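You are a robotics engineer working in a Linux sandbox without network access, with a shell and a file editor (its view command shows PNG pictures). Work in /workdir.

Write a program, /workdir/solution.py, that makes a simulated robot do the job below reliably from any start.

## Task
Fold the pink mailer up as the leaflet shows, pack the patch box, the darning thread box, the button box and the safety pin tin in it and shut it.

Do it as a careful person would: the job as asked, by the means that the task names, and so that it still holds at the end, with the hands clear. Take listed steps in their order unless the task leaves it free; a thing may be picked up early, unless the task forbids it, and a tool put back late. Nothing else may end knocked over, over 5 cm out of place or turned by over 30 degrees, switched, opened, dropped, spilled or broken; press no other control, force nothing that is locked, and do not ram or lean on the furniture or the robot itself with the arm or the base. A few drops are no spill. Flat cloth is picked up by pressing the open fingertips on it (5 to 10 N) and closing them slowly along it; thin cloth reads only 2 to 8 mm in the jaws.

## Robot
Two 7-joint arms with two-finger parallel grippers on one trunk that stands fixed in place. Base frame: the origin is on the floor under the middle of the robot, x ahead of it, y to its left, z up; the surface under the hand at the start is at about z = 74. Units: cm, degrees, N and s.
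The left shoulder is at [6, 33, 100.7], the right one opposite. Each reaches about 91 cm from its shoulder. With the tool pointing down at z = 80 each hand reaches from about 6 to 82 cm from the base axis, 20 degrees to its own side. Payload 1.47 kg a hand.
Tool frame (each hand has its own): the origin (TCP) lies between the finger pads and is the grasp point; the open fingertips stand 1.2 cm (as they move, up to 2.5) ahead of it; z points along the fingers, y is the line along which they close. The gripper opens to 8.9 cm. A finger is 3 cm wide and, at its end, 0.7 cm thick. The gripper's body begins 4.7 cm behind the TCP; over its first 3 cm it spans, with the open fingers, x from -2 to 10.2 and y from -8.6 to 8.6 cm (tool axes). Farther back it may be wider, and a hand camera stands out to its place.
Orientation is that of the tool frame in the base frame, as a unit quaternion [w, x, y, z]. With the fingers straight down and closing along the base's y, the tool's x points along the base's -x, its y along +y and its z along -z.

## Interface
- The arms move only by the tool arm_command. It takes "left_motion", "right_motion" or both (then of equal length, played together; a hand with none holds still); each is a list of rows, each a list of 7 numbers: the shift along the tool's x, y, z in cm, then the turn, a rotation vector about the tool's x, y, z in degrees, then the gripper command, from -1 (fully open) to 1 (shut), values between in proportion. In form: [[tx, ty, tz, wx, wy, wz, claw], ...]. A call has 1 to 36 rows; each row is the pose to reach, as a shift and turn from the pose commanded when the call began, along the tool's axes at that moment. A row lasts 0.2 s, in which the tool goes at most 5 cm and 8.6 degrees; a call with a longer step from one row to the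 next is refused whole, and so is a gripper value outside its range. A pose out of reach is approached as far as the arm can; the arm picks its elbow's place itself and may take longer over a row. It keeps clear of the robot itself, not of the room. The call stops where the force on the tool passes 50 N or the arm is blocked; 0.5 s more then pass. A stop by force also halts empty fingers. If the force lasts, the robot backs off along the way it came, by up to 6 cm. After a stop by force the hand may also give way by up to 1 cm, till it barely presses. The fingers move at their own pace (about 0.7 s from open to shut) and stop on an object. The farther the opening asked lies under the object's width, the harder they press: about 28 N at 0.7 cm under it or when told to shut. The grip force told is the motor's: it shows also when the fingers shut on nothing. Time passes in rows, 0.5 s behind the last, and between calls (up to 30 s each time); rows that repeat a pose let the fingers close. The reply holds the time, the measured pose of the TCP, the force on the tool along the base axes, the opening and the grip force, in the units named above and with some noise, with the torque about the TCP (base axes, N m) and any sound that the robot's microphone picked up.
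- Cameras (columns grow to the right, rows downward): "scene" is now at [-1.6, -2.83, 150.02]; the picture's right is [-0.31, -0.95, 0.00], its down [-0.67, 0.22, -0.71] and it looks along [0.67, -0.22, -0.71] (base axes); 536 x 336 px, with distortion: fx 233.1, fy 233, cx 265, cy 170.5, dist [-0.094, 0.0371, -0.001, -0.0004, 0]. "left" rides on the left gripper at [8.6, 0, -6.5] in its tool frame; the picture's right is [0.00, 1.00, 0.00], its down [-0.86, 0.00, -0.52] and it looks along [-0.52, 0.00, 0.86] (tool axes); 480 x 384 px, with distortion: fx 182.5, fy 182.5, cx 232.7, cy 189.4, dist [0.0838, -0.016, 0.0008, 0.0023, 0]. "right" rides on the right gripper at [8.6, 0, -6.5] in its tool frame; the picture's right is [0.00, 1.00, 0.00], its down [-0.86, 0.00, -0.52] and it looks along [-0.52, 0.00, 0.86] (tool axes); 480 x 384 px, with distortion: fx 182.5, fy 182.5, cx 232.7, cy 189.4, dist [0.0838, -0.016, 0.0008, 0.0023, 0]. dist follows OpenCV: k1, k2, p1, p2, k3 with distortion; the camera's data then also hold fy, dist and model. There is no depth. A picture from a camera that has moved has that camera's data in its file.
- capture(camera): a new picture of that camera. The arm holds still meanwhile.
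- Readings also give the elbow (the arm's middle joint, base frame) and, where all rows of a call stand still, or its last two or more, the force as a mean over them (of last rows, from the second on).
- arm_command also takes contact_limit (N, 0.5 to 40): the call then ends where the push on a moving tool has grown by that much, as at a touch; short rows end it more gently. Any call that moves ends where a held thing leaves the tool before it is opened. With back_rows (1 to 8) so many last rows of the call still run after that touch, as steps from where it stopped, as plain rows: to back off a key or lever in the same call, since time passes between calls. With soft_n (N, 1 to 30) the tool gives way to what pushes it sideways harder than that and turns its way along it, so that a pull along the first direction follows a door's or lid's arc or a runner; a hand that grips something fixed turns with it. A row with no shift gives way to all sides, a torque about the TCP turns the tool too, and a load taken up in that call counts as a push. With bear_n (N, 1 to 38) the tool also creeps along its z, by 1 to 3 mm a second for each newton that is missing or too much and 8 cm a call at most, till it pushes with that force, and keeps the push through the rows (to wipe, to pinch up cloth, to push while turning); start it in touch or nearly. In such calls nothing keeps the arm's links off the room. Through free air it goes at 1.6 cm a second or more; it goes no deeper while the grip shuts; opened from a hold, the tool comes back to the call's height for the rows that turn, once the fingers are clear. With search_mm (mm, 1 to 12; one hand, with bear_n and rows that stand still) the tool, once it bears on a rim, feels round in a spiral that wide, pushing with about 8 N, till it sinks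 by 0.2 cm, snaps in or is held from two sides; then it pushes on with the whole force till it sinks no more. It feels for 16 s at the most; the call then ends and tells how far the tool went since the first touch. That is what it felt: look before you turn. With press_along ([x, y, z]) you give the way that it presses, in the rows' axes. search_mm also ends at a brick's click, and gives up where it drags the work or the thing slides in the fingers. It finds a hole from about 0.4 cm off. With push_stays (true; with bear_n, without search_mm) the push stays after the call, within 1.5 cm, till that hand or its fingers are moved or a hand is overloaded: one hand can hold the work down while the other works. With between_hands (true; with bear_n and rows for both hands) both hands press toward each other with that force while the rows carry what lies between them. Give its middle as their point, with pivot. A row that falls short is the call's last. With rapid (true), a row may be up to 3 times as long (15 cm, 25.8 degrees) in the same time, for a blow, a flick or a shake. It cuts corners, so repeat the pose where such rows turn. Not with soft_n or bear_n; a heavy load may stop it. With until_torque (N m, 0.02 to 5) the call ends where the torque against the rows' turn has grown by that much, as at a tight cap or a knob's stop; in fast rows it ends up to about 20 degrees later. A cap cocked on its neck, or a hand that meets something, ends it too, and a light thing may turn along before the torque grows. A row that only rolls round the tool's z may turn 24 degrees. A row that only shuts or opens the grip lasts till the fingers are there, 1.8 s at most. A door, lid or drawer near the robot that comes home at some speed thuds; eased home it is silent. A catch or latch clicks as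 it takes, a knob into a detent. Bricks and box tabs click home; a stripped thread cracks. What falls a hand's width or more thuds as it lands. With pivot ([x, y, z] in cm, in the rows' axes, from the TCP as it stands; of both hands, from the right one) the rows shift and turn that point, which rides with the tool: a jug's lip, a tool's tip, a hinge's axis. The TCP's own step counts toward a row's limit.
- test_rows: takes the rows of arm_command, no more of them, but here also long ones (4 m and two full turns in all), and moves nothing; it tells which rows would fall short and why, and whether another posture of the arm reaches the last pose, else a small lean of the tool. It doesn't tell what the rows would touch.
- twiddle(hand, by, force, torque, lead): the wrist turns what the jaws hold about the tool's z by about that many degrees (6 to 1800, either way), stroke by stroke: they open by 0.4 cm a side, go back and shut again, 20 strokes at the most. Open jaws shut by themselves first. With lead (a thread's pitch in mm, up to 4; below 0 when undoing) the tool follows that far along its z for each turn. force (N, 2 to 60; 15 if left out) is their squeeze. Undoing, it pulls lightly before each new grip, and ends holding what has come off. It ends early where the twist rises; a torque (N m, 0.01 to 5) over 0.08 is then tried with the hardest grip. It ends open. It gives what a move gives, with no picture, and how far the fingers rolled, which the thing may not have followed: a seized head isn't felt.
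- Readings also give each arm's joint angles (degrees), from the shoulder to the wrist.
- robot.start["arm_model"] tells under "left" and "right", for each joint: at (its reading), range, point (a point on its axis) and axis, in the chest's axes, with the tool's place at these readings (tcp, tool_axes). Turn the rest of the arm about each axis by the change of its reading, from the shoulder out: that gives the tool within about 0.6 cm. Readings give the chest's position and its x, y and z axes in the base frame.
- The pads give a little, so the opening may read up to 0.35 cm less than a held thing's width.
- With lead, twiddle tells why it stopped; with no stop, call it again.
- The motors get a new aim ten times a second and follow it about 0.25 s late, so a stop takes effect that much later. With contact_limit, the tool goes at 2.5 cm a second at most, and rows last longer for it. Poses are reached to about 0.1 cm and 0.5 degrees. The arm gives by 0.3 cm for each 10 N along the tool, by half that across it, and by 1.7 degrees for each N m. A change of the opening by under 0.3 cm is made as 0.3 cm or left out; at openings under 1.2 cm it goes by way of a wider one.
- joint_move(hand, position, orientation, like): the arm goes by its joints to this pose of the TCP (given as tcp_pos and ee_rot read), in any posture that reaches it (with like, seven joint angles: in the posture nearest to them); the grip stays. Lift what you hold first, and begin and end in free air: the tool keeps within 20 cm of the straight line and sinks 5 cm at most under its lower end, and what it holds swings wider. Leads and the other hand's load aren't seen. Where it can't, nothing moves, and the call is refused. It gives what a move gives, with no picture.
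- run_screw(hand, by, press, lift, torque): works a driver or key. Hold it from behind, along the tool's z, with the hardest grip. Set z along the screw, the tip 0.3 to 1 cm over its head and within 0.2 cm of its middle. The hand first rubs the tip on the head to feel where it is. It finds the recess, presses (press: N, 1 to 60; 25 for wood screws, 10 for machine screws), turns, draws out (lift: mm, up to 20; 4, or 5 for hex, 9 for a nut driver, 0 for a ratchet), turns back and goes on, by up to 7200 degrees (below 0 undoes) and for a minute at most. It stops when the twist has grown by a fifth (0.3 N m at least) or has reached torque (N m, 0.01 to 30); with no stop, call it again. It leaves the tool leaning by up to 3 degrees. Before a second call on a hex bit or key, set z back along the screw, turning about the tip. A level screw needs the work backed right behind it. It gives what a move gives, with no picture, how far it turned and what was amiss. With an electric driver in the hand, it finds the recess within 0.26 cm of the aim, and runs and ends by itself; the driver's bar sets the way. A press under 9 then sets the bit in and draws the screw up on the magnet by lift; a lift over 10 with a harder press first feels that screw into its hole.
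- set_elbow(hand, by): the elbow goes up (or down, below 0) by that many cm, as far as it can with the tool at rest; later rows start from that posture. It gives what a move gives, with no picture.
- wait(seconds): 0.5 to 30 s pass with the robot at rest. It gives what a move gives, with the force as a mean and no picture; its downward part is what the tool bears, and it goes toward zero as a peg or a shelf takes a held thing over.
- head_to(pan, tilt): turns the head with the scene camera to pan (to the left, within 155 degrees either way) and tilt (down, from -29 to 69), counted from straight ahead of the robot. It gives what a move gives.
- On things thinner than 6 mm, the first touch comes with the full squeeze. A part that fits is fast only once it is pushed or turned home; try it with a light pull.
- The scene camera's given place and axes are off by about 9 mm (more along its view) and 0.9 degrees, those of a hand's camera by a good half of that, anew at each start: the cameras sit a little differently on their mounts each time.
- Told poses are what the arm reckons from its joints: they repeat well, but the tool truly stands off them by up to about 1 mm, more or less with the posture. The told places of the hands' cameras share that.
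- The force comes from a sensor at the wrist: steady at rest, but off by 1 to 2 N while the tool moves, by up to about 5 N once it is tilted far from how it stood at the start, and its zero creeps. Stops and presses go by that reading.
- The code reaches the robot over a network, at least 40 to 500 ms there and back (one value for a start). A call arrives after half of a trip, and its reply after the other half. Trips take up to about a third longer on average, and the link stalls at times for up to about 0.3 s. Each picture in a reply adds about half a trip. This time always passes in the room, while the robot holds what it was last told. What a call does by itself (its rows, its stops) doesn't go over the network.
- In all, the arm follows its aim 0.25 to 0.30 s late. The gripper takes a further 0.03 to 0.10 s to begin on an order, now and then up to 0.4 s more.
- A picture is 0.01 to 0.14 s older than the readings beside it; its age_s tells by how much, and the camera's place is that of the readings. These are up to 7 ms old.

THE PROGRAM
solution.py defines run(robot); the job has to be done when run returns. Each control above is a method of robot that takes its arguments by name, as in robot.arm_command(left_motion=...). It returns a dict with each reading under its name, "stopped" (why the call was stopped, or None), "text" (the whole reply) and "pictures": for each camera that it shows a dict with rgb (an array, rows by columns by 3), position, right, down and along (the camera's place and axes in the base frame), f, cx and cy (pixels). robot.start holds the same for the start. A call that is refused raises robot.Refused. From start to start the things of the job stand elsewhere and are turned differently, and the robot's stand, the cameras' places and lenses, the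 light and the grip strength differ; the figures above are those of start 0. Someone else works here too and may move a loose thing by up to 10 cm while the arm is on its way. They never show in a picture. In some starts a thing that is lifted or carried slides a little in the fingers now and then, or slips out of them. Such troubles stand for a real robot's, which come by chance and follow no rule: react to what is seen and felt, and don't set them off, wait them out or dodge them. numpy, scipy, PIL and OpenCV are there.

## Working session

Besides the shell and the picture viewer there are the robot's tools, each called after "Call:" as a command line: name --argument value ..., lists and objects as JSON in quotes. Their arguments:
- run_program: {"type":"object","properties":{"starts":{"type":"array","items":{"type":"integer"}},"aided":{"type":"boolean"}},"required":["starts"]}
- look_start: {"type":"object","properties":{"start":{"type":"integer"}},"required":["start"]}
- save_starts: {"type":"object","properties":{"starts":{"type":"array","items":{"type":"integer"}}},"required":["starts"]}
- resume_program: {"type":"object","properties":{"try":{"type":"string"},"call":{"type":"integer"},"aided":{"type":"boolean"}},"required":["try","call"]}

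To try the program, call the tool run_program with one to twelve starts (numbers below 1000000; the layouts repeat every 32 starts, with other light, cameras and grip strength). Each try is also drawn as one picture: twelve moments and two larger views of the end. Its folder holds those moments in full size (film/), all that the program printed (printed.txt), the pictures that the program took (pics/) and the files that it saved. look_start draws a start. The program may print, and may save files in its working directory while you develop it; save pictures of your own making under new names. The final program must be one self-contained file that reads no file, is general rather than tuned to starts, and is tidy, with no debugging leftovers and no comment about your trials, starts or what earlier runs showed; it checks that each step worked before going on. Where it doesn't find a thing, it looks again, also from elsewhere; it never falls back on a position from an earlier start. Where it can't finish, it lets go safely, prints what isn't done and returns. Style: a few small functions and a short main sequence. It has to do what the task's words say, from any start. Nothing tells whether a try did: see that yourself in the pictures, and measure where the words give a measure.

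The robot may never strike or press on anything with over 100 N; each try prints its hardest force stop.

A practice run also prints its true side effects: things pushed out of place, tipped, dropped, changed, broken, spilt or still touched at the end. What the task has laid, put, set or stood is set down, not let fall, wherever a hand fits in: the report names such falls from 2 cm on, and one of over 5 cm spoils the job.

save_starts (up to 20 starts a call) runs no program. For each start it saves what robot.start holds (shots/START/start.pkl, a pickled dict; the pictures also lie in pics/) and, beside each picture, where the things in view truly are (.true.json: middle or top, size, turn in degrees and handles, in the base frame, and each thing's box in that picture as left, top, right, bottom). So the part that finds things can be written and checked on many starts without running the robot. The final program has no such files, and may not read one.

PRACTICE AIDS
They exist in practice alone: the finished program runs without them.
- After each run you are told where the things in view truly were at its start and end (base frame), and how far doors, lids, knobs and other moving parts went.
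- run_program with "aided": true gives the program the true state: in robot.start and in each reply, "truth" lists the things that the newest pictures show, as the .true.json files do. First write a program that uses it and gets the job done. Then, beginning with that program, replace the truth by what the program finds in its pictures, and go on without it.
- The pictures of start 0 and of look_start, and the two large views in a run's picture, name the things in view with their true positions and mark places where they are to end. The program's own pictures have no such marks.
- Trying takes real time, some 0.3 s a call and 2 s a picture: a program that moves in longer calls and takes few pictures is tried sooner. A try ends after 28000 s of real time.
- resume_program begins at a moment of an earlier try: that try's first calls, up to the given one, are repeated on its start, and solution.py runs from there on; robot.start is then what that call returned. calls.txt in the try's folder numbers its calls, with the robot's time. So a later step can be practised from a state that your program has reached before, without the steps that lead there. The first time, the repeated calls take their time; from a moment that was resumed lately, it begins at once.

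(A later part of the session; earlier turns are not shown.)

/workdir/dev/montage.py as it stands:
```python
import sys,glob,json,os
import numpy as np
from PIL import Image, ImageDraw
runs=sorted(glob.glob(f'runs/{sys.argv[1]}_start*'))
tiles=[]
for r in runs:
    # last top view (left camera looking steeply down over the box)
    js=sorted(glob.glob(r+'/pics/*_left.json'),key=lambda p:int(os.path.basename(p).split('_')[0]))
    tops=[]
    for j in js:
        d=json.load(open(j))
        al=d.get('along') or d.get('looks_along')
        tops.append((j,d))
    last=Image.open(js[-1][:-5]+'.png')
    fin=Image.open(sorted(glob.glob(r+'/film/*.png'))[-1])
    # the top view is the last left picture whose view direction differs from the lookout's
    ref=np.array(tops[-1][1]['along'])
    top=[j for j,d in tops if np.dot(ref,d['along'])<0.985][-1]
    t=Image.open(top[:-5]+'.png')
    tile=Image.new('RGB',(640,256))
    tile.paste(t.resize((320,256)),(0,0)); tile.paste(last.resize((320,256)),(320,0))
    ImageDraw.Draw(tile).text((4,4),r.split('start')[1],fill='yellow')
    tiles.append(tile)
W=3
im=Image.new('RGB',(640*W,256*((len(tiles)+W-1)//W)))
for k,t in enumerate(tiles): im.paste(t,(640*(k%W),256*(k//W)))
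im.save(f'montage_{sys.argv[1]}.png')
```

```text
truly, at the start (base frame, cm): pink mailer middle [46.8, 3.8, 74.1], turned -90.0 degrees; patch box middle [58.0, 34.4, 74.8], turned 161.0 degrees; pink mailer inside top [47.2, 3.8, 74.3], turned -90.0 degrees; darning thread box middle [42.9, -34.8, 74.8], turned -91.0 degrees; button box middle [46.3, 38.0, 74.8], turned -65.0 degrees; safety pin tin middle [56.5, -33.1, 74.8], turned -173.0 degrees; pink mailer right inner wall middle [46.9, -17.7, 74.1], turned to 0.0 degrees (shut 90.0, open 0.0); pink mailer right wall top middle [46.8, -13.6, 74.1], turned to 0.0 degrees (shut 90.0, open 0.0); pink mailer right outer wall middle [46.8, -9.4, 74.1], turned to -0.0 degrees (shut 90.0, open 0.0); pink mailer right back ear middle [55.7, -7.5, 74.1], turned to 0.0 degrees (shut 90.0, open 0.0); pink mailer right lid wing middle [64.5, -7.2, 74.1], turned to 0.0 degrees (shut 90.0, open 0.0); pink mailer right front ear middle [38.0, -7.5, 74.1], turned to -0.0 degrees (shut 90.0, open 0.0); pink mailer left wall top middle [46.8, 21.2, 74.1], turned to 0.0 degrees (shut 90.0, open 0.0); pink mailer back wall middle [55.8, 3.8, 74.1], turned to -0.0 degrees (shut 90.0, open 0.0); pink mailer left inner wall middle [46.8, 25.2, 74.1], turned to 0.0 degrees (shut 90.0, open 0.0); pink mailer left front ear middle [37.9, 15.0, 74.1], turned to -0.0 degrees (shut 90.0, open 0.0)
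truly, at the end (base frame, cm): pink mailer right wall top middle [46.1, -8.2, 81.9], turned to 89.1 degrees (shut 90.0, open 0.0); pink mailer left wall top middle [47.8, 9.7, 81.9], turned to 87.9 degrees (shut 90.0, open 0.0); pink mailer right outer wall middle [46.1, -8.6, 78.0], turned to 89.7 degrees (shut 90.0, open 0.0); pink mailer right lid wing middle [46.5, -7.3, 78.8], turned to 93.3 degrees (shut 90.0, open 0.0); pink mailer right inner wall middle [46.1, -7.9, 78.1], turned to 90.4 degrees (shut 90.0, open 0.0); pink mailer left outer wall middle [47.8, 10.0, 78.0], turned to 89.7 degrees (shut 90.0, open 0.0); pink mailer left lid wing middle [48.0, 8.8, 78.8], turned to 90.8 degrees (shut 90.0, open 0.0); pink mailer lid middle [47.0, 0.7, 81.6], turned to 91.4 degrees (shut 90.0, open 0.0); pink mailer front wall middle [41.8, 1.2, 78.0], turned to 89.3 degrees (shut 90.0, open 0.0); pink mailer tuck flap middle [42.1, 1.2, 77.9], turned to 88.2 degrees (shut 90.0, open 0.0); pink mailer back wall middle [52.0, 0.3, 78.0], turned to 91.0 degrees (shut 90.0, open 0.0)
truly, parts that move: pink mailer right inner wall turns from 90 (shut) to 0 (open) degrees: 0 at the start, 0 to 109.8 on the way, 90.4 at the end; pink mailer right wall top turns from 90 (shut) to 0 (open) degrees: 0 at the start, -1 to 97.9 on the way, 89.1 at the end; pink mailer right outer wall turns from 90 (shut) to 0 (open) degrees: -0 at the start, -0 to 90.3 on the way, 89.7 at the end; pink mailer right back ear turns from 90 (shut) to 0 (open) degrees: 0 at the start, -69.5 to 145 on the way, 89.5 at the end; pink mailer right lid wing turns from 90 (shut) to 0 (open) degrees: 0 at the start, 0 to 162.3 on the way, 93.3 at the end; pink mailer right front ear turns from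 90 (shut) to 0 (open) degrees: -0 at the start, -26 to 149.4 on the way, 89.5 at the end; pink mailer left wall top turns from 90 (shut) to 0 (open) degrees: 0 at the start, 0 to 96 on the way, 87.9 at the end; pink mailer back wall turns from 90 (shut) to 0 (open) degrees: -0 at the start, -0 to 160 on the way, 91 at the end
The mailer is folded, packed and shut.

start 3004: the program ran to its end; ended at 951 s after 477 calls; force stops 0; side effects: none; picture: runs/084_start3004/film.png
truly, at the start (base frame, cm): pink mailer middle [62.5, -1.0, 74.1], turned 32.0 degrees; patch box middle [58.1, 43.2, 74.8], turned -150.0 degrees; pink mailer inside top [62.3, -0.7, 74.3], turned 32.0 degrees; darning thread box middle [49.2, -34.9, 74.8], turned 13.0 degrees; button box middle [47.2, 44.2, 74.8], turned 115.0 degrees; safety pin tin middle [58.7, -28.6, 74.8], turned 71.0 degrees; pink mailer left inner wall middle [44.3, -12.5, 74.1], turned to 0.0 degrees (shut 90.0, open 0.0); pink mailer left wall top middle [47.8, -10.3, 74.1], turned to 0.0 degrees (shut 90.0, open 0.0); pink mailer left outer wall middle [51.3, -8.0, 74.1], turned to -0.0 degrees (shut 90.0, open 0.0); pink mailer left front ear middle [57.7, -14.5, 74.1], turned to -0.0 degrees (shut 90.0, open 0.0); pink mailer tuck flap middle [48.5, 21.3, 74.1], turned to -0.0 degrees (shut 90.0, open 0.0); pink mailer left back ear middle [48.2, 0.5, 74.1], turned to 0.0 degrees (shut 90.0, open 0.0); pink mailer left lid wing middle [43.7, 8.1, 74.1], turned to 0.0 degrees (shut 90.0, open 0.0); pink mailer lid middle [53.0, 14.1, 74.1], turned to -0.0 degrees (shut 90.0, open 0.0); pink mailer front wall middle [67.3, -8.6, 74.1], turned to 0.0 degrees (shut 90.0, open 0.0);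 pink mailer right lid wing middle [62.4, 19.9, 74.1], turned to 0.0 degrees (shut 90.0, open 0.0)
truly, at the end (base frame, cm): pink mailer right wall top middle [46.1, -5.7, 81.9], turned to 87.9 degrees (shut 90.0, open 0.0); pink mailer left wall top middle [46.2, 12.3, 81.9], turned to 88.3 degrees (shut 90.0, open 0.0); pink mailer right outer wall middle [46.1, -6.1, 78.0], turned to 89.7 degrees (shut 90.0, open 0.0); pink mailer right lid wing middle [46.4, -4.8, 78.8], turned to 93.0 degrees (shut 90.0, open 0.0); pink mailer right inner wall middle [46.1, -5.3, 78.1], turned to 91.6 degrees (shut 90.0, open 0.0); pink mailer left outer wall middle [46.2, 12.6, 78.0], turned to 89.7 degrees (shut 90.0, open 0.0); pink mailer left lid wing middle [46.4, 11.4, 78.8], turned to 92.4 degrees (shut 90.0, open 0.0); pink mailer left inner wall middle [46.2, 11.9, 78.1], turned to 91.2 degrees (shut 90.0, open 0.0); pink mailer lid middle [46.2, 3.3, 81.6], turned to 91.5 degrees (shut 90.0, open 0.0); pink mailer front wall middle [40.9, 3.3, 78.0], turned to 89.3 degrees (shut 90.0, open 0.0); pink mailer tuck flap middle [41.2, 3.3, 77.9], turned to 88.2 degrees (shut 90.0, open 0.0); pink mailer back wall middle [51.2, 3.3, 78.0], turned to 91.0 degrees (shut 90.0, open 0.0)
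truly, parts that move: pink mailer left inner wall turns from 90 (shut) to 0 (open) degrees: 0 at the start, 0 to 106.8 on the way, 91.2 at the end; pink mailer left wall top turns from 90 (shut) to 0 (open) degrees: 0 at the start, 0 to 95.8 on the way, 88.3 at the end; pink mailer left outer wall turns from 90 (shut) to 0 (open) degrees: -0 at the start, -0 to 90.2 on the way, 89.7 at the end; pink mailer left front ear turns from 90 (shut) to 0 (open) degrees: -0 at the start, -24.7 to 148.4 on the way, 89.5 at the end; pink mailer tuck flap turns from 90 (shut) to 0 (open) degrees: -0 at the start, -0 to 125.7 on the way, 88.2 at the end; pink mailer left back ear turns from 90 (shut) to 0 (open) degrees: 0 at the start, -67.7 to 148.2 on the way, 89.5 at the end; pink mailer left lid wing turns from 90 (shut) to 0 (open) degrees: 0 at the start, 0 to 161.1 on the way, 92.4 at the end; pink mailer lid turns from 90 (shut) to 0 (open) degrees: -0 at the start, -0.6 to 91.5 on the way, 91.5 at the end
The mailer is folded, packed and shut.

start 3005: the program ran to its end; ended at 939 s after 446 calls; force stops 0; side effects: none; picture: runs/084_start3005/film.png
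truly, at the start (base frame, cm): pink mailer middle [54.5, -5.7, 74.1], turned -117.0 degrees; patch box middle [62.0, 39.4, 74.8], turned 59.0 degrees; pink mailer inside top [54.9, -5.9, 74.3], turned -117.0 degrees; darning thread box middle [46.2, -37.6, 74.8], turned 55.0 degrees; button box middle [51.4, 37.3, 74.8], turned -173.0 degrees; safety pin tin middle [64.4, -35.3, 74.8], turned 105.0 degrees; pink mailer left front ear middle [51.9, 8.4, 74.1], turned to -0.0 degrees (shut 90.0, open 0.0); pink mailer right wall top middle [46.5, -21.1, 74.1], turned to 0.0 degrees (shut 90.0, open 0.0); pink mailer right inner wall middle [44.6, -24.7, 74.1], turned to 0.0 degrees (shut 90.0, open 0.0); pink mailer front wall middle [46.6, -1.6, 74.1], turned to 0.0 degrees (shut 90.0, open 0.0); pink mailer right outer wall middle [48.4, -17.4, 74.1], turned to -0.0 degrees (shut 90.0, open 0.0); pink mailer right front ear middle [41.5, -11.6, 74.1], turned to -0.0 degrees (shut 90.0, open 0.0); pink mailer left outer wall middle [60.6, 6.0, 74.1], turned to -0.0 degrees (shut 90.0, open 0.0); pink mailer left wall top middle [62.5, 9.7, 74.1], turned to 0.0 degrees (shut 90.0, open 0.0); pink mailer left inner wall middle [64.4, 13.4, 74.1], turned to 0.0 degrees (shut 90.0, open 0.0); pink mailer right back ear middle [57.2, -19.8, 74.1], turned to 0.0 degrees (shut 90.0, open 0.0)
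truly, at the end (base frame, cm): pink mailer middle [46.3, -0.7, 74.1], turned -93.0 degrees; pink mailer right wall top middle [45.9, -9.7, 81.9], turned to 89.2 degrees (shut 90.0, open 0.0); pink mailer left wall top middle [46.8, 8.4, 81.9], turned to 85.6 degrees (shut 90.0, open 0.0); pink mailer right outer wall middle [45.8, -10.0, 78.0], turned to 89.7 degrees (shut 90.0, open 0.0); pink mailer right lid wing middle [46.2, -8.7, 78.8], turned to 92.2 degrees (shut 90.0, open 0.0); pink mailer left outer wall middle [46.8, 8.7, 78.0], turned to 89.7 degrees (shut 90.0, open 0.0); pink mailer left lid wing middle [47.0, 7.5, 78.8], turned to 90.7 degrees (shut 90.0, open 0.0); pink mailer left inner wall middle [46.8, 8.0, 78.1], turned to 93.8 degrees (shut 90.0, open 0.0); pink mailer lid middle [46.4, -0.7, 81.6], turned to 91.5 degrees (shut 90.0, open 0.0); pink mailer front wall middle [41.1, -0.4, 78.0], turned to 89.3 degrees (shut 90.0, open 0.0); pink mailer tuck flap middle [41.4, -0.4, 77.9], turned to 88.2 degrees (shut 90.0, open 0.0); pink mailer back wall middle [51.4, -0.9, 78.0], turned to 91.0 degrees (shut 90.0, open 0.0)
truly, parts that move: pink mailer left front ear turns from 90 (shut) to 0 (open) degrees: -0 at the start, -17.2 to 144 on the way, 89.5 at the end; pink mailer right wall top turns from 90 (shut) to 0 (open) degrees: 0 at the start, -0.9 to 98 on the way, 89.2 at the end; pink mailer right inner wall turns from 90 (shut) to 0 (open) degrees: 0 at the start, 0 to 109.5 on the way, 90.3 at the end; pink mailer front wall turns from 90 (shut) to 0 (open) degrees: 0 at the start, -0.1 to 144.3 on the way, 89.3 at the end; pink mailer right outer wall turns from 90 (shut) to 0 (open) degrees: -0 at the start, -0 to 90.3 on the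 way, 89.7 at the end; pink mailer right front ear turns from 90 (shut) to 0 (open) degrees: -0 at the start, -17.2 to 150.6 on the way, 89.5 at the end; pink mailer left outer wall turns from 90 (shut) to 0 (open) degrees: -0 at the start, -0 to 90.3 on the way, 89.7 at the end; pink mailer left wall top turns from 90 (shut) to 0 (open) degrees: 0 at the start, 0 to 92 on the way, 85.6 at the end
The mailer is folded, packed and shut.

start 3006: the program ran to its end; ended at 902 s after 450 calls; force stops 0; side effects: none; picture: runs/084_start3006/film.png
truly, at the start (base frame, cm): pink mailer middle [51.9, -4.7, 74.1], turned -102.0 degrees; patch box middle [55.2, 29.6, 74.8], turned -46.0 degrees; pink mailer inside top [52.3, -4.7, 74.3], turned -102.0 degrees; darning thread box middle [43.1, -41.5, 74.8], turned 48.0 degrees; button box middle [41.5, 30.6, 74.8], turned 49.0 degrees; safety pin tin middle [59.4, -43.1, 74.8], turned -149.0 degrees; pink mailer right inner wall middle [47.3, -25.6, 74.1], turned to 0.0 degrees (shut 90.0, open 0.0); pink mailer right wall top middle [48.2, -21.6, 74.1], turned to 0.0 degrees (shut 90.0, open 0.0); pink mailer right front ear middle [40.9, -13.8, 74.1], turned to -0.0 degrees (shut 90.0, open 0.0); pink mailer right outer wall middle [49.1, -17.6, 74.1], turned to -0.0 degrees (shut 90.0, open 0.0); pink mailer left front ear middle [45.7, 8.3, 74.1], turned to -0.0 degrees (shut 90.0, open 0.0); pink mailer front wall middle [43.1, -2.7, 74.1], turned to 0.0 degrees (shut 90.0, open 0.0); pink mailer left outer wall middle [54.7, 8.2, 74.1], turned to -0.0 degrees (shut 90.0, open 0.0); pink mailer left wall top middle [55.6, 12.3, 74.1], turned to 0.0 degrees (shut 90.0, open 0.0);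 pink mailer right back ear middle [58.1, -17.6, 74.1], turned to 0.0 degrees (shut 90.0, open 0.0); pink mailer left inner wall middle [56.5, 16.3, 74.1], turned to 0.0 degrees (shut 90.0, open 0.0)
truly, at the end (base frame, cm): pink mailer right wall top middle [45.7, -13.6, 81.9], turned to 89.2 degrees (shut 90.0, open 0.0); pink mailer left wall top middle [46.2, 4.4, 81.9], turned to 88.5 degrees (shut 90.0, open 0.0); pink mailer right outer wall middle [45.7, -14.0, 78.0], turned to 89.7 degrees (shut 90.0, open 0.0); pink mailer right lid wing middle [46.0, -12.7, 78.8], turned to 92.5 degrees (shut 90.0, open 0.0); pink mailer right inner wall middle [45.7, -13.3, 78.1], turned to 90.3 degrees (shut 90.0, open 0.0); pink mailer left outer wall middle [46.2, 4.7, 78.0], turned to 89.7 degrees (shut 90.0, open 0.0); pink mailer left lid wing middle [46.5, 3.5, 78.8], turned to 90.9 degrees (shut 90.0, open 0.0); pink mailer left inner wall middle [46.2, 4.0, 78.1], turned to 90.9 degrees (shut 90.0, open 0.0); pink mailer lid middle [46.0, -4.6, 81.6], turned to 91.5 degrees (shut 90.0, open 0.0); pink mailer front wall middle [40.8, -4.5, 78.0], turned to 89.3 degrees (shut 90.0, open 0.0); pink mailer tuck flap middle [41.1, -4.5, 77.9], turned to 88.2 degrees (shut 90.0, open 0.0); pink mailer back wall middle [51.0, -4.8, 78.0], turned to 91.0 degrees (shut 90.0, open 0.0)
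truly, parts that move: pink mailer right inner wall turns from 90 (shut) to 0 (open) degrees: 0 at the start, 0 to 110.3 on the way, 90.3 at the end; pink mailer right wall top turns from 90 (shut) to 0 (open) degrees: 0 at the start, -0.9 to 97.9 on the way, 89.2 at the end; pink mailer right front ear turns from 90 (shut) to 0 (open) degrees: -0 at the start, -27 to 150.7 on the way, 89.5 at the end; pink mailer right outer wall turns from 90 (shut) to 0 (open) degrees: -0 at the start, -0 to 90.3 on the way, 89.7 at the end; pink mailer left front ear turns from 90 (shut) to 0 (open) degrees: -0 at the start, -27 to 148.3 on the way, 89.5 at the end; pink mailer front wall turns from 90 (shut) to 0 (open) degrees: 0 at the start, 0 to 148 on the way, 89.3 at the end; pink mailer left outer wall turns from 90 (shut) to 0 (open) degrees: -0 at the start, -0 to 90.3 on the way, 89.7 at the end; pink mailer left wall top turns from 90 (shut) to 0 (open) degrees: 0 at the start, 0 to 97.8 on the way, 88.5 at the end
An item slipped out of the fingers.
Trouble trying to pack the safety pin tin: it is not in the box.
The mailer is folded, packed and shut.

start 3007: the program ran to its end; ended at 838 s after 419 calls; force stops 0; side effects: none; picture: runs/084_start3007/film.png
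truly, at the start (base frame, cm): pink mailer middle [41.8, -5.0, 74.1], turned -90.0 degrees; patch box middle [51.7, 33.8, 74.8], turned 12.0 degrees; pink mailer inside top [42.2, -5.0, 74.3], turned -90.0 degrees; darning thread box middle [36.4, -39.7, 74.8], turned -40.0 degrees; button box middle [39.1, 30.8, 74.8], turned 74.0 degrees; safety pin tin middle [51.3, -40.8, 74.8], turned -148.0 degrees; pink mailer right outer wall middle [41.8, -18.2, 74.1], turned to -0.0 degrees (shut 90.0, open 0.0); pink mailer right wall top middle [41.8, -22.4, 74.1], turned to 0.0 degrees (shut 90.0, open 0.0); pink mailer right inner wall middle [41.8, -26.5, 74.1], turned to 0.0 degrees (shut 90.0, open 0.0); pink mailer right back ear middle [50.7, -16.3, 74.1], turned to 0.0 degrees (shut 90.0, open 0.0); pink mailer right front ear middle [33.0, -16.3, 74.1], turned to -0.0 degrees (shut 90.0, open 0.0); pink mailer back wall middle [50.8, -5.0, 74.1], turned to -0.0 degrees (shut 90.0, open 0.0); pink mailer left inner wall middle [41.8, 16.5, 74.1], turned to 0.0 degrees (shut 90.0, open 0.0); pink mailer front wall middle [32.8, -5.0, 74.1], turned to -0.0 degrees (shut 90.0, open 0.0); pink mailer left wall top middle [41.8, 12.4, 74.1], turned to 0.0 degrees (shut 90.0, open 0.0); pink mailer right lid wing middle [59.5, -16.0, 74.1], turned to 0.0 degrees (shut 90.0, open 0.0)
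truly, at the end (base frame, cm): pink mailer right wall top middle [45.8, -12.6, 81.9], turned to 87.1 degrees (shut 90.0, open 0.0); pink mailer left wall top middle [47.4, 5.4, 81.9], turned to 87.6 degrees (shut 90.0, open 0.0); pink mailer right outer wall middle [45.7, -12.9, 78.0], turned to 89.7 degrees (shut 90.0, open 0.0); pink mailer right lid wing middle [46.1, -11.6, 78.8], turned to 93.1 degrees (shut 90.0, open 0.0); pink mailer right inner wall middle [45.8, -12.2, 78.1], turned to 92.4 degrees (shut 90.0, open 0.0); pink mailer left outer wall middle [47.4, 5.7, 78.0], turned to 89.7 degrees (shut 90.0, open 0.0); pink mailer left lid wing middle [47.6, 4.4, 78.8], turned to 93.0 degrees (shut 90.0, open 0.0); pink mailer left inner wall middle [47.3, 5.0, 78.1], turned to 91.8 degrees (shut 90.0, open 0.0); pink mailer lid middle [46.6, -3.6, 81.6], turned to 91.5 degrees (shut 90.0, open 0.0); pink mailer front wall middle [41.4, -3.1, 78.0], turned to 89.3 degrees (shut 90.0, open 0.0); pink mailer tuck flap middle [41.7, -3.1, 77.9], turned to 88.2 degrees (shut 90.0, open 0.0); pink mailer back wall middle [51.6, -4.0, 78.0], turned to 91.0 degrees (shut 90.0, open 0.0)
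truly, parts that move: pink mailer right outer wall turns from 90 (shut) to 0 (open) degrees: -0 at the start, -0 to 90.3 on the way, 89.7 at the end; pink mailer right wall top turns from 90 (shut) to 0 (open) degrees: 0 at the start, -0.9 to 98 on the way, 87.1 at the end; pink mailer right inner wall turns from 90 (shut) to 0 (open) degrees: 0 at the start, 0 to 109.1 on the way, 92.4 at the end; pink mailer right back ear turns from 90 (shut) to 0 (open) degrees: 0 at the start, -68.6 to 146.6 on the way, 89.5 at the end; pink mailer right front ear turns from 90 (shut) to 0 (open) degrees: -0 at the start, -27.3 to 151 on the way, 89.5 at the end; pink mailer back wall turns from 90 (shut) to 0 (open) degrees: -0 at the start, -0 to 160.1 on the way, 91 at the end; pink mailer left inner wall turns from 90 (shut) to 0 (open) degrees: 0 at the start, 0 to 108.4 on the way, 91.8 at the end; pink mailer front wall turns from 90 (shut) to 0 (open) degrees: -0 at the start, -0 to 148 on the way, 89.3 at the end
The mailer is folded, packed and shut.

start 3008: the program ran to its end; ended at 851 s after 414 calls; force stops 0; side effects: none; picture: runs/084_start3008/film.png
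truly, at the start (base frame, cm): pink mailer middle [56.8, -5.0, 74.1], turned -90.0 degrees; patch box middle [69.4, 27.9, 74.8], turned 165.0 degrees; pink mailer inside top [57.2, -5.0, 74.3], turned -90.0 degrees; darning thread box middle [56.3, -39.1, 74.8], turned -70.0 degrees; button box middle [52.5, 28.9, 74.8], turned -16.0 degrees; safety pin tin middle [67.7, -34.7, 74.8], turned -20.0 degrees; pink mailer right front ear middle [48.0, -16.3, 74.1], turned to -0.0 degrees (shut 90.0, open 0.0); pink mailer left front ear middle [47.9, 6.3, 74.1], turned to -0.0 degrees (shut 90.0, open 0.0); pink mailer right wall top middle [56.8, -22.4, 74.1], turned to 0.0 degrees (shut 90.0, open 0.0); pink mailer right inner wall middle [56.8, -26.5, 74.1], turned to 0.0 degrees (shut 90.0, open 0.0); pink mailer right outer wall middle [56.8, -18.2, 74.1], turned to -0.0 degrees (shut 90.0, open 0.0); pink mailer front wall middle [47.8, -5.0, 74.1], turned to -0.0 degrees (shut 90.0, open 0.0); pink mailer left outer wall middle [56.8, 8.2, 74.1], turned to -0.0 degrees (shut 90.0, open 0.0); pink mailer left wall top middle [56.8, 12.4, 74.1], turned to 0.0 degrees (shut 90.0, open 0.0); pink mailer left inner wall middle [56.8, 16.5, 74.1], turned to 0.0 degrees (shut 90.0, open 0.0); pink mailer right back ear middle [65.7, -16.3, 74.1], turned to 0.0 degrees (shut 90.0, open 0.0)
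truly, at the end (base frame, cm): pink mailer right wall top middle [49.2, -13.2, 81.9], turned to 88.5 degrees (shut 90.0, open 0.0); pink mailer left wall top middle [50.0, 4.8, 81.9], turned to 88.9 degrees (shut 90.0, open 0.0); pink mailer right front ear middle [46.3, -13.1, 77.9], turned to 89.5 degrees (shut 90.0, open 0.0); pink mailer right outer wall middle [49.2, -13.5, 78.0], turned to 89.7 degrees (shut 90.0, open 0.0); pink mailer right lid wing middle [49.6, -12.3, 78.8], turned to 91.1 degrees (shut 90.0, open 0.0); pink mailer right inner wall middle [49.3, -12.8, 78.1], turned to 91.0 degrees (shut 90.0, open 0.0); pink mailer left outer wall middle [50.0, 5.2, 78.0], turned to 89.7 degrees (shut 90.0, open 0.0); pink mailer left lid wing middle [50.2, 3.8, 78.8], turned to 93.5 degrees (shut 90.0, open 0.0); pink mailer lid middle [49.6, -4.2, 81.6], turned to 91.4 degrees (shut 90.0, open 0.0); pink mailer front wall middle [44.4, -4.0, 78.0], turned to 89.3 degrees (shut 90.0, open 0.0); pink mailer tuck flap middle [44.7, -4.0, 77.9], turned to 88.3 degrees (shut 90.0, open 0.0); pink mailer back wall middle [54.7, -4.4, 78.0], turned to 91.0 degrees (shut 90.0, open 0.0)
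truly, parts that move: pink mailer right front ear turns from 90 (shut) to 0 (open) degrees: -0 at the start, -27.8 to 153.7 on the way, 89.5 at the end; pink mailer left front ear turns from 90 (shut) to 0 (open) degrees: -0 at the start, -27.8 to 149.6 on the way, 89.5 at the end; pink mailer right wall top turns from 90 (shut) to 0 (open) degrees: 0 at the start, -0.9 to 98 on the way, 88.5 at the end; pink mailer right inner wall turns from 90 (shut) to 0 (open) degrees: 0 at the start, 0 to 107.7 on the way, 91 at the end; pink mailer right outer wall turns from 90 (shut) to 0 (open) degrees: -0 at the start, -0 to 90.3 on the way, 89.7 at the end; pink mailer front wall turns from 90 (shut) to 0 (open) degrees: -0 at the start, -0.7 to 148.6 on the way, 89.3 at the end; pink mailer left outer wall turns from 90 (shut) to 0 (open) degrees: -0 at the start, -0 to 90.3 on the way, 89.7 at the end; pink mailer left wall top turns from 90 (shut) to 0 (open) degrees: 0 at the start, 0 to 97 on the way, 88.9 at the end
The mailer is folded, packed and shut.

start 3009: the program ran to its end; ended at 936 s after 474 calls; force stops 0; side effects: none; picture: runs/084_start3009/film.png
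truly, at the start (base frame, cm): pink mailer middle [61.7, -2.0, 74.1], turned 55.0 degrees; patch box middle [62.4, 37.2, 74.8], turned 39.0 degrees; pink mailer inside top [61.4, -1.8, 74.3], turned 55.0 degrees; darning thread box middle [53.3, -32.0, 74.8], turned 96.0 degrees; button box middle [47.2, 38.7, 74.8], turned 143.0 degrees; safety pin tin middle [64.3, -34.0, 74.8], turned -42.0 degrees; pink mailer right lid wing middle [53.6, 17.2, 74.1], turned to 0.0 degrees (shut 90.0, open 0.0); pink mailer right back ear middle [60.9, 12.3, 74.1], turned to 0.0 degrees (shut 90.0, open 0.0); pink mailer right inner wall middle [74.0, 15.5, 74.1], turned to 0.0 degrees (shut 90.0, open 0.0); pink mailer right wall top middle [71.7, 12.2, 74.1], turned to 0.0 degrees (shut 90.0, open 0.0); pink mailer right outer wall middle [69.3, 8.8, 74.1], turned to -0.0 degrees (shut 90.0, open 0.0); pink mailer lid middle [47.1, 8.2, 74.1], turned to -0.0 degrees (shut 90.0, open 0.0); pink mailer left inner wall middle [49.3, -19.6, 74.1], turned to 0.0 degrees (shut 90.0, open 0.0); pink mailer left wall top middle [51.7, -16.2, 74.1], turned to 0.0 degrees (shut 90.0, open 0.0); pink mailer back wall middle [54.3, 3.2, 74.1], turned to -0.0 degrees (shut 90.0, open 0.0); pink mailer left back ear middle [48.0, -6.2, 74.1], turned to 0.0 degrees (shut 90.0, open 0.0)
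truly, at the end (base frame, cm): pink mailer right wall top middle [44.9, -6.4, 81.9], turned to 89.5 degrees (shut 90.0, open 0.0); pink mailer left wall top middle [45.1, 11.6, 81.9], turned to 89.0 degrees (shut 90.0, open 0.0); pink mailer right front ear middle [42.0, -6.4, 77.9], turned to 89.5 degrees (shut 90.0, open 0.0); pink mailer right outer wall middle [44.9, -6.7, 78.0], turned to 89.7 degrees (shut 90.0, open 0.0); pink mailer right lid wing middle [45.2, -5.5, 78.9], turned to 91.7 degrees (shut 90.0, open 0.0); pink mailer left outer wall middle [45.1, 12.0, 78.0], turned to 89.7 degrees (shut 90.0, open 0.0); pink mailer left lid wing middle [45.3, 10.6, 78.9], turned to 93.4 degrees (shut 90.0, open 0.0); pink mailer left inner wall middle [45.1, 11.3, 78.1], turned to 90.4 degrees (shut 90.0, open 0.0); pink mailer lid middle [45.0, 2.6, 81.7], turned to 90.8 degrees (shut 90.0, open 0.0); pink mailer front wall middle [39.8, 2.7, 78.0], turned to 89.3 degrees (shut 90.0, open 0.0); pink mailer tuck flap middle [40.1, 2.7, 78.0], turned to 88.9 degrees (shut 90.0, open 0.0); pink mailer back wall middle [50.1, 2.6, 78.0], turned to 91.0 degrees (shut 90.0, open 0.0)
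truly, parts that move: pink mailer right lid wing turns from 90 (shut) to 0 (open) degrees: 0 at the start, 0 to 158.9 on the way, 91.7 at the end; pink mailer right back ear turns from 90 (shut) to 0 (open) degrees: 0 at the start, -69.1 to 144.8 on the way, 89.5 at the end; pink mailer right inner wall turns from 90 (shut) to 0 (open) degrees: 0 at the start, 0 to 110 on the way, 90 at the end; pink mailer right wall top turns from 90 (shut) to 0 (open) degrees: 0 at the start, -0.9 to 97.8 on the way, 89.5 at the end; pink mailer right outer wall turns from 90 (shut) to 0 (open) degrees: -0 at the start, -0 to 90.3 on the way, 89.7 at the end; pink mailer lid turns from 90 (shut) to 0 (open) degrees: -0 at the start, -0.7 to 91.5 on the way, 90.8 at the end; pink mailer left inner wall turns from 90 (shut) to 0 (open) degrees: 0 at the start, 0 to 110.1 on the way, 90.4 at the end; pink mailer left wall top turns from 90 (shut) to 0 (open) degrees: 0 at the start, 0 to 95.5 on the way, 89 at the end
The mailer is folded, packed and shut.

start 3010: the program ran to its end; ended at 1008 s after 429 calls; force stops 0; side effects: none; picture: runs/084_start3010/film.png
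truly, at the start (base frame, cm): pink mailer middle [46.8, 0.0, 74.1], turned -90.0 degrees; patch box middle [52.3, 34.4, 74.8], turned 44.0 degrees; pink mailer inside top [47.2, 0.0, 74.3], turned -90.0 degrees; darning thread box middle [45.9, -35.9, 74.8], turned -141.0 degrees; button box middle [41.7, 39.8, 74.8], turned 61.0 degrees; safety pin tin middle [55.7, -36.3, 74.8], turned -67.0 degrees; pink mailer right inner wall middle [46.8, -21.5, 74.1], turned to 0.0 degrees (shut 90.0, open 0.0); pink mailer right wall top middle [46.8, -17.4, 74.1], turned to 0.0 degrees (shut 90.0, open 0.0); pink mailer right outer wall middle [46.8, -13.2, 74.1], turned to -0.0 degrees (shut 90.0, open 0.0); pink mailer right front ear middle [38.0, -11.3, 74.1], turned to -0.0 degrees (shut 90.0, open 0.0); pink mailer right back ear middle [55.7, -11.3, 74.1], turned to 0.0 degrees (shut 90.0, open 0.0); pink mailer left front ear middle [37.9, 11.3, 74.1], turned to -0.0 degrees (shut 90.0, open 0.0); pink mailer left outer wall middle [46.8, 13.2, 74.1], turned to -0.0 degrees (shut 90.0, open 0.0); pink mailer left wall top middle [46.8, 17.4, 74.1], turned to 0.0 degrees (shut 90.0, open 0.0); pink mailer front wall middle [37.8, 0.0, 74.1], turned to -0.0 degrees (shut 90.0, open 0.0); pink mailer left inner wall middle [46.8, 21.5, 74.1], turned to 0.0 degrees (shut 90.0, open 0.0)
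truly, at the end (base frame, cm): pink mailer right wall top middle [45.4, -9.5, 81.9], turned to 87.3 degrees (shut 90.0, open 0.0); pink mailer left wall top middle [46.5, 8.6, 81.9], turned to 87.5 degrees (shut 90.0, open 0.0); pink mailer right outer wall middle [45.4, -9.8, 78.0], turned to 89.7 degrees (shut 90.0, open 0.0); pink mailer right lid wing middle [45.8, -8.5, 78.8], turned to 92.9 degrees (shut 90.0, open 0.0); pink mailer right inner wall middle [45.4, -9.1, 78.1], turned to 92.1 degrees (shut 90.0, open 0.0); pink mailer left outer wall middle [46.5, 8.9, 78.0], turned to 89.7 degrees (shut 90.0, open 0.0); pink mailer left lid wing middle [46.7, 7.6, 78.8], turned to 93.3 degrees (shut 90.0, open 0.0); pink mailer left inner wall middle [46.4, 8.2, 78.1], turned to 92.0 degrees (shut 90.0, open 0.0); pink mailer lid middle [46.0, -0.4, 81.6], turned to 91.5 degrees (shut 90.0, open 0.0); pink mailer front wall middle [40.8, -0.1, 78.0], turned to 89.3 degrees (shut 90.0, open 0.0); pink mailer tuck flap middle [41.1, -0.2, 77.9], turned to 88.2 degrees (shut 90.0, open 0.0); pink mailer back wall middle [51.0, -0.7, 78.0], turned to 91.0 degrees (shut 90.0, open 0.0)
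truly, parts that move: pink mailer right inner wall turns from 90 (shut) to 0 (open) degrees: 0 at the start, 0 to 110 on the way, 92.1 at the end; pink mailer right wall top turns from 90 (shut) to 0 (open) degrees: 0 at the start, -0.9 to 97.9 on the way, 87.3 at the end; pink mailer right outer wall turns from 90 (shut) to 0 (open) degrees: -0 at the start, -0 to 90.3 on the way, 89.7 at the end; pink mailer right front ear turns from 90 (shut) to 0 (open) degrees: -0 at the start, -25.9 to 149.2 on the way, 89.5 at the end; pink mailer right back ear turns from 90 (shut) to 0 (open) degrees: 0 at the start, -53.2 to 147.7 on the way, 89.5 at the end; pink mailer left front ear turns from 90 (shut) to 0 (open) degrees: -0 at the start, -25.9 to 150.7 on the way, 89.5 at the end; pink mailer left outer wall turns from 90 (shut) to 0 (open) degrees: -0 at the start, -0 to 90.3 on the way, 89.7 at the end; pink mailer left wall top turns from 90 (shut) to 0 (open) degrees: 0 at the start, 0 to 97.7 on the way, 87.5 at the end
An item slipped out of the fingers.
Trouble trying to pack the button box: it is not in the box.
The mailer is folded, packed and shut.

start 3011: the program ran to its end; ended at 952 s after 427 calls; force stops 0; side effects: none; picture: runs/084_start3011/film.png
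truly, at the start (base frame, cm): pink mailer middle [53.9, -9.6, 74.1], turned -84.0 degrees; patch box middle [63.3, 21.2, 74.8], turned -162.0 degrees; pink mailer inside top [54.3, -9.6, 74.3], turned -84.0 degrees; darning thread box middle [49.1, -47.8, 74.8], turned -81.0 degrees; button box middle [49.4, 24.4, 74.8], turned -76.0 degrees; safety pin tin middle [61.0, -50.2, 74.8], turned -165.0 degrees; pink mailer left front ear middle [43.9, 0.7, 74.1], turned to -0.0 degrees (shut 90.0, open 0.0); pink mailer left wall top middle [52.0, 7.7, 74.1], turned to 0.0 degrees (shut 90.0, open 0.0); pink mailer left outer wall middle [52.5, 3.5, 74.1], turned to -0.0 degrees (shut 90.0, open 0.0); pink mailer left inner wall middle [51.6, 11.7, 74.1], turned to 0.0 degrees (shut 90.0, open 0.0); pink mailer right front ear middle [46.3, -21.8, 74.1], turned to -0.0 degrees (shut 90.0, open 0.0); pink mailer front wall middle [45.0, -10.6, 74.1], turned to 0.0 degrees (shut 90.0, open 0.0); pink mailer right outer wall middle [55.3, -22.7, 74.1], turned to -0.0 degrees (shut 90.0, open 0.0); pink mailer right wall top middle [55.7, -26.9, 74.1], turned to 0.0 degrees (shut 90.0, open 0.0); pink mailer right inner wall middle [56.2, -31.0, 74.1], turned to 0.0 degrees (shut 90.0, open 0.0); pink mailer left back ear middle [61.5, 2.5, 74.1], turned to 0.0 degrees (shut 90.0, open 0.0)
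truly, at the end (base frame, cm): pink mailer right wall top middle [45.4, -22.3, 81.9], turned to 87.8 degrees (shut 90.0, open 0.0); pink mailer left wall top middle [46.2, -4.3, 81.9], turned to 87.5 degrees (shut 90.0, open 0.0); pink mailer right outer wall middle [45.4, -22.7, 78.0], turned to 89.7 degrees (shut 90.0, open 0.0); pink mailer right lid wing middle [45.8, -21.3, 78.8], turned to 94.4 degrees (shut 90.0, open 0.0); pink mailer right inner wall middle [45.4, -21.9, 78.1], turned to 91.6 degrees (shut 90.0, open 0.0); pink mailer left outer wall middle [46.2, -4.0, 78.0], turned to 89.7 degrees (shut 90.0, open 0.0); pink mailer left lid wing middle [46.4, -5.2, 78.8], turned to 92.4 degrees (shut 90.0, open 0.0); pink mailer left inner wall middle [46.1, -4.7, 78.1], turned to 91.9 degrees (shut 90.0, open 0.0); pink mailer lid middle [45.8, -13.3, 81.6], turned to 91.5 degrees (shut 90.0, open 0.0); pink mailer front wall middle [40.6, -13.1, 78.0], turned to 89.3 degrees (shut 90.0, open 0.0); pink mailer tuck flap middle [40.9, -13.1, 77.9], turned to 88.2 degrees (shut 90.0, open 0.0); pink mailer back wall middle [50.9, -13.5, 78.0], turned to 91.0 degrees (shut 90.0, open 0.0)
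truly, parts that move: pink mailer left front ear turns from 90 (shut) to 0 (open) degrees: -0 at the start, -21.7 to 149.5 on the way, 89.5 at the end; pink mailer left wall top turns from 90 (shut) to 0 (open) degrees: 0 at the start, 0 to 97.6 on the way, 87.5 at the end; pink mailer left outer wall turns from 90 (shut) to 0 (open) degrees: -0 at the start, -0 to 90.3 on the way, 89.7 at the end; pink mailer left inner wall turns from 90 (shut) to 0 (open) degrees: 0 at the start, -0.1 to 110.3 on the way, 91.9 at the end; pink mailer right front ear turns from 90 (shut) to 0 (open) degrees: -0 at the start, -21.7 to 152.3 on the way, 89.5 at the end; pink mailer front wall turns from 90 (shut) to 0 (open) degrees: 0 at the start, -0.1 to 146.1 on the way, 89.3 at the end; pink mailer right outer wall turns from 90 (shut) to 0 (open) degrees: -0 at the start, -0 to 90 on the way, 89.7 at the end; pink mailer right wall top turns from 90 (shut) to 0 (open) degrees: 0 at the start, -0.9 to 98.1 on the way, 87.8 at the end
The mailer is folded, packed and shut.
```

```bash
cd /workdir && python3 dev/montage.py 084 && ls runs/084_start3001
```

```text
calls.txt
film
film.png
pics
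printed.txt
solution.py
```

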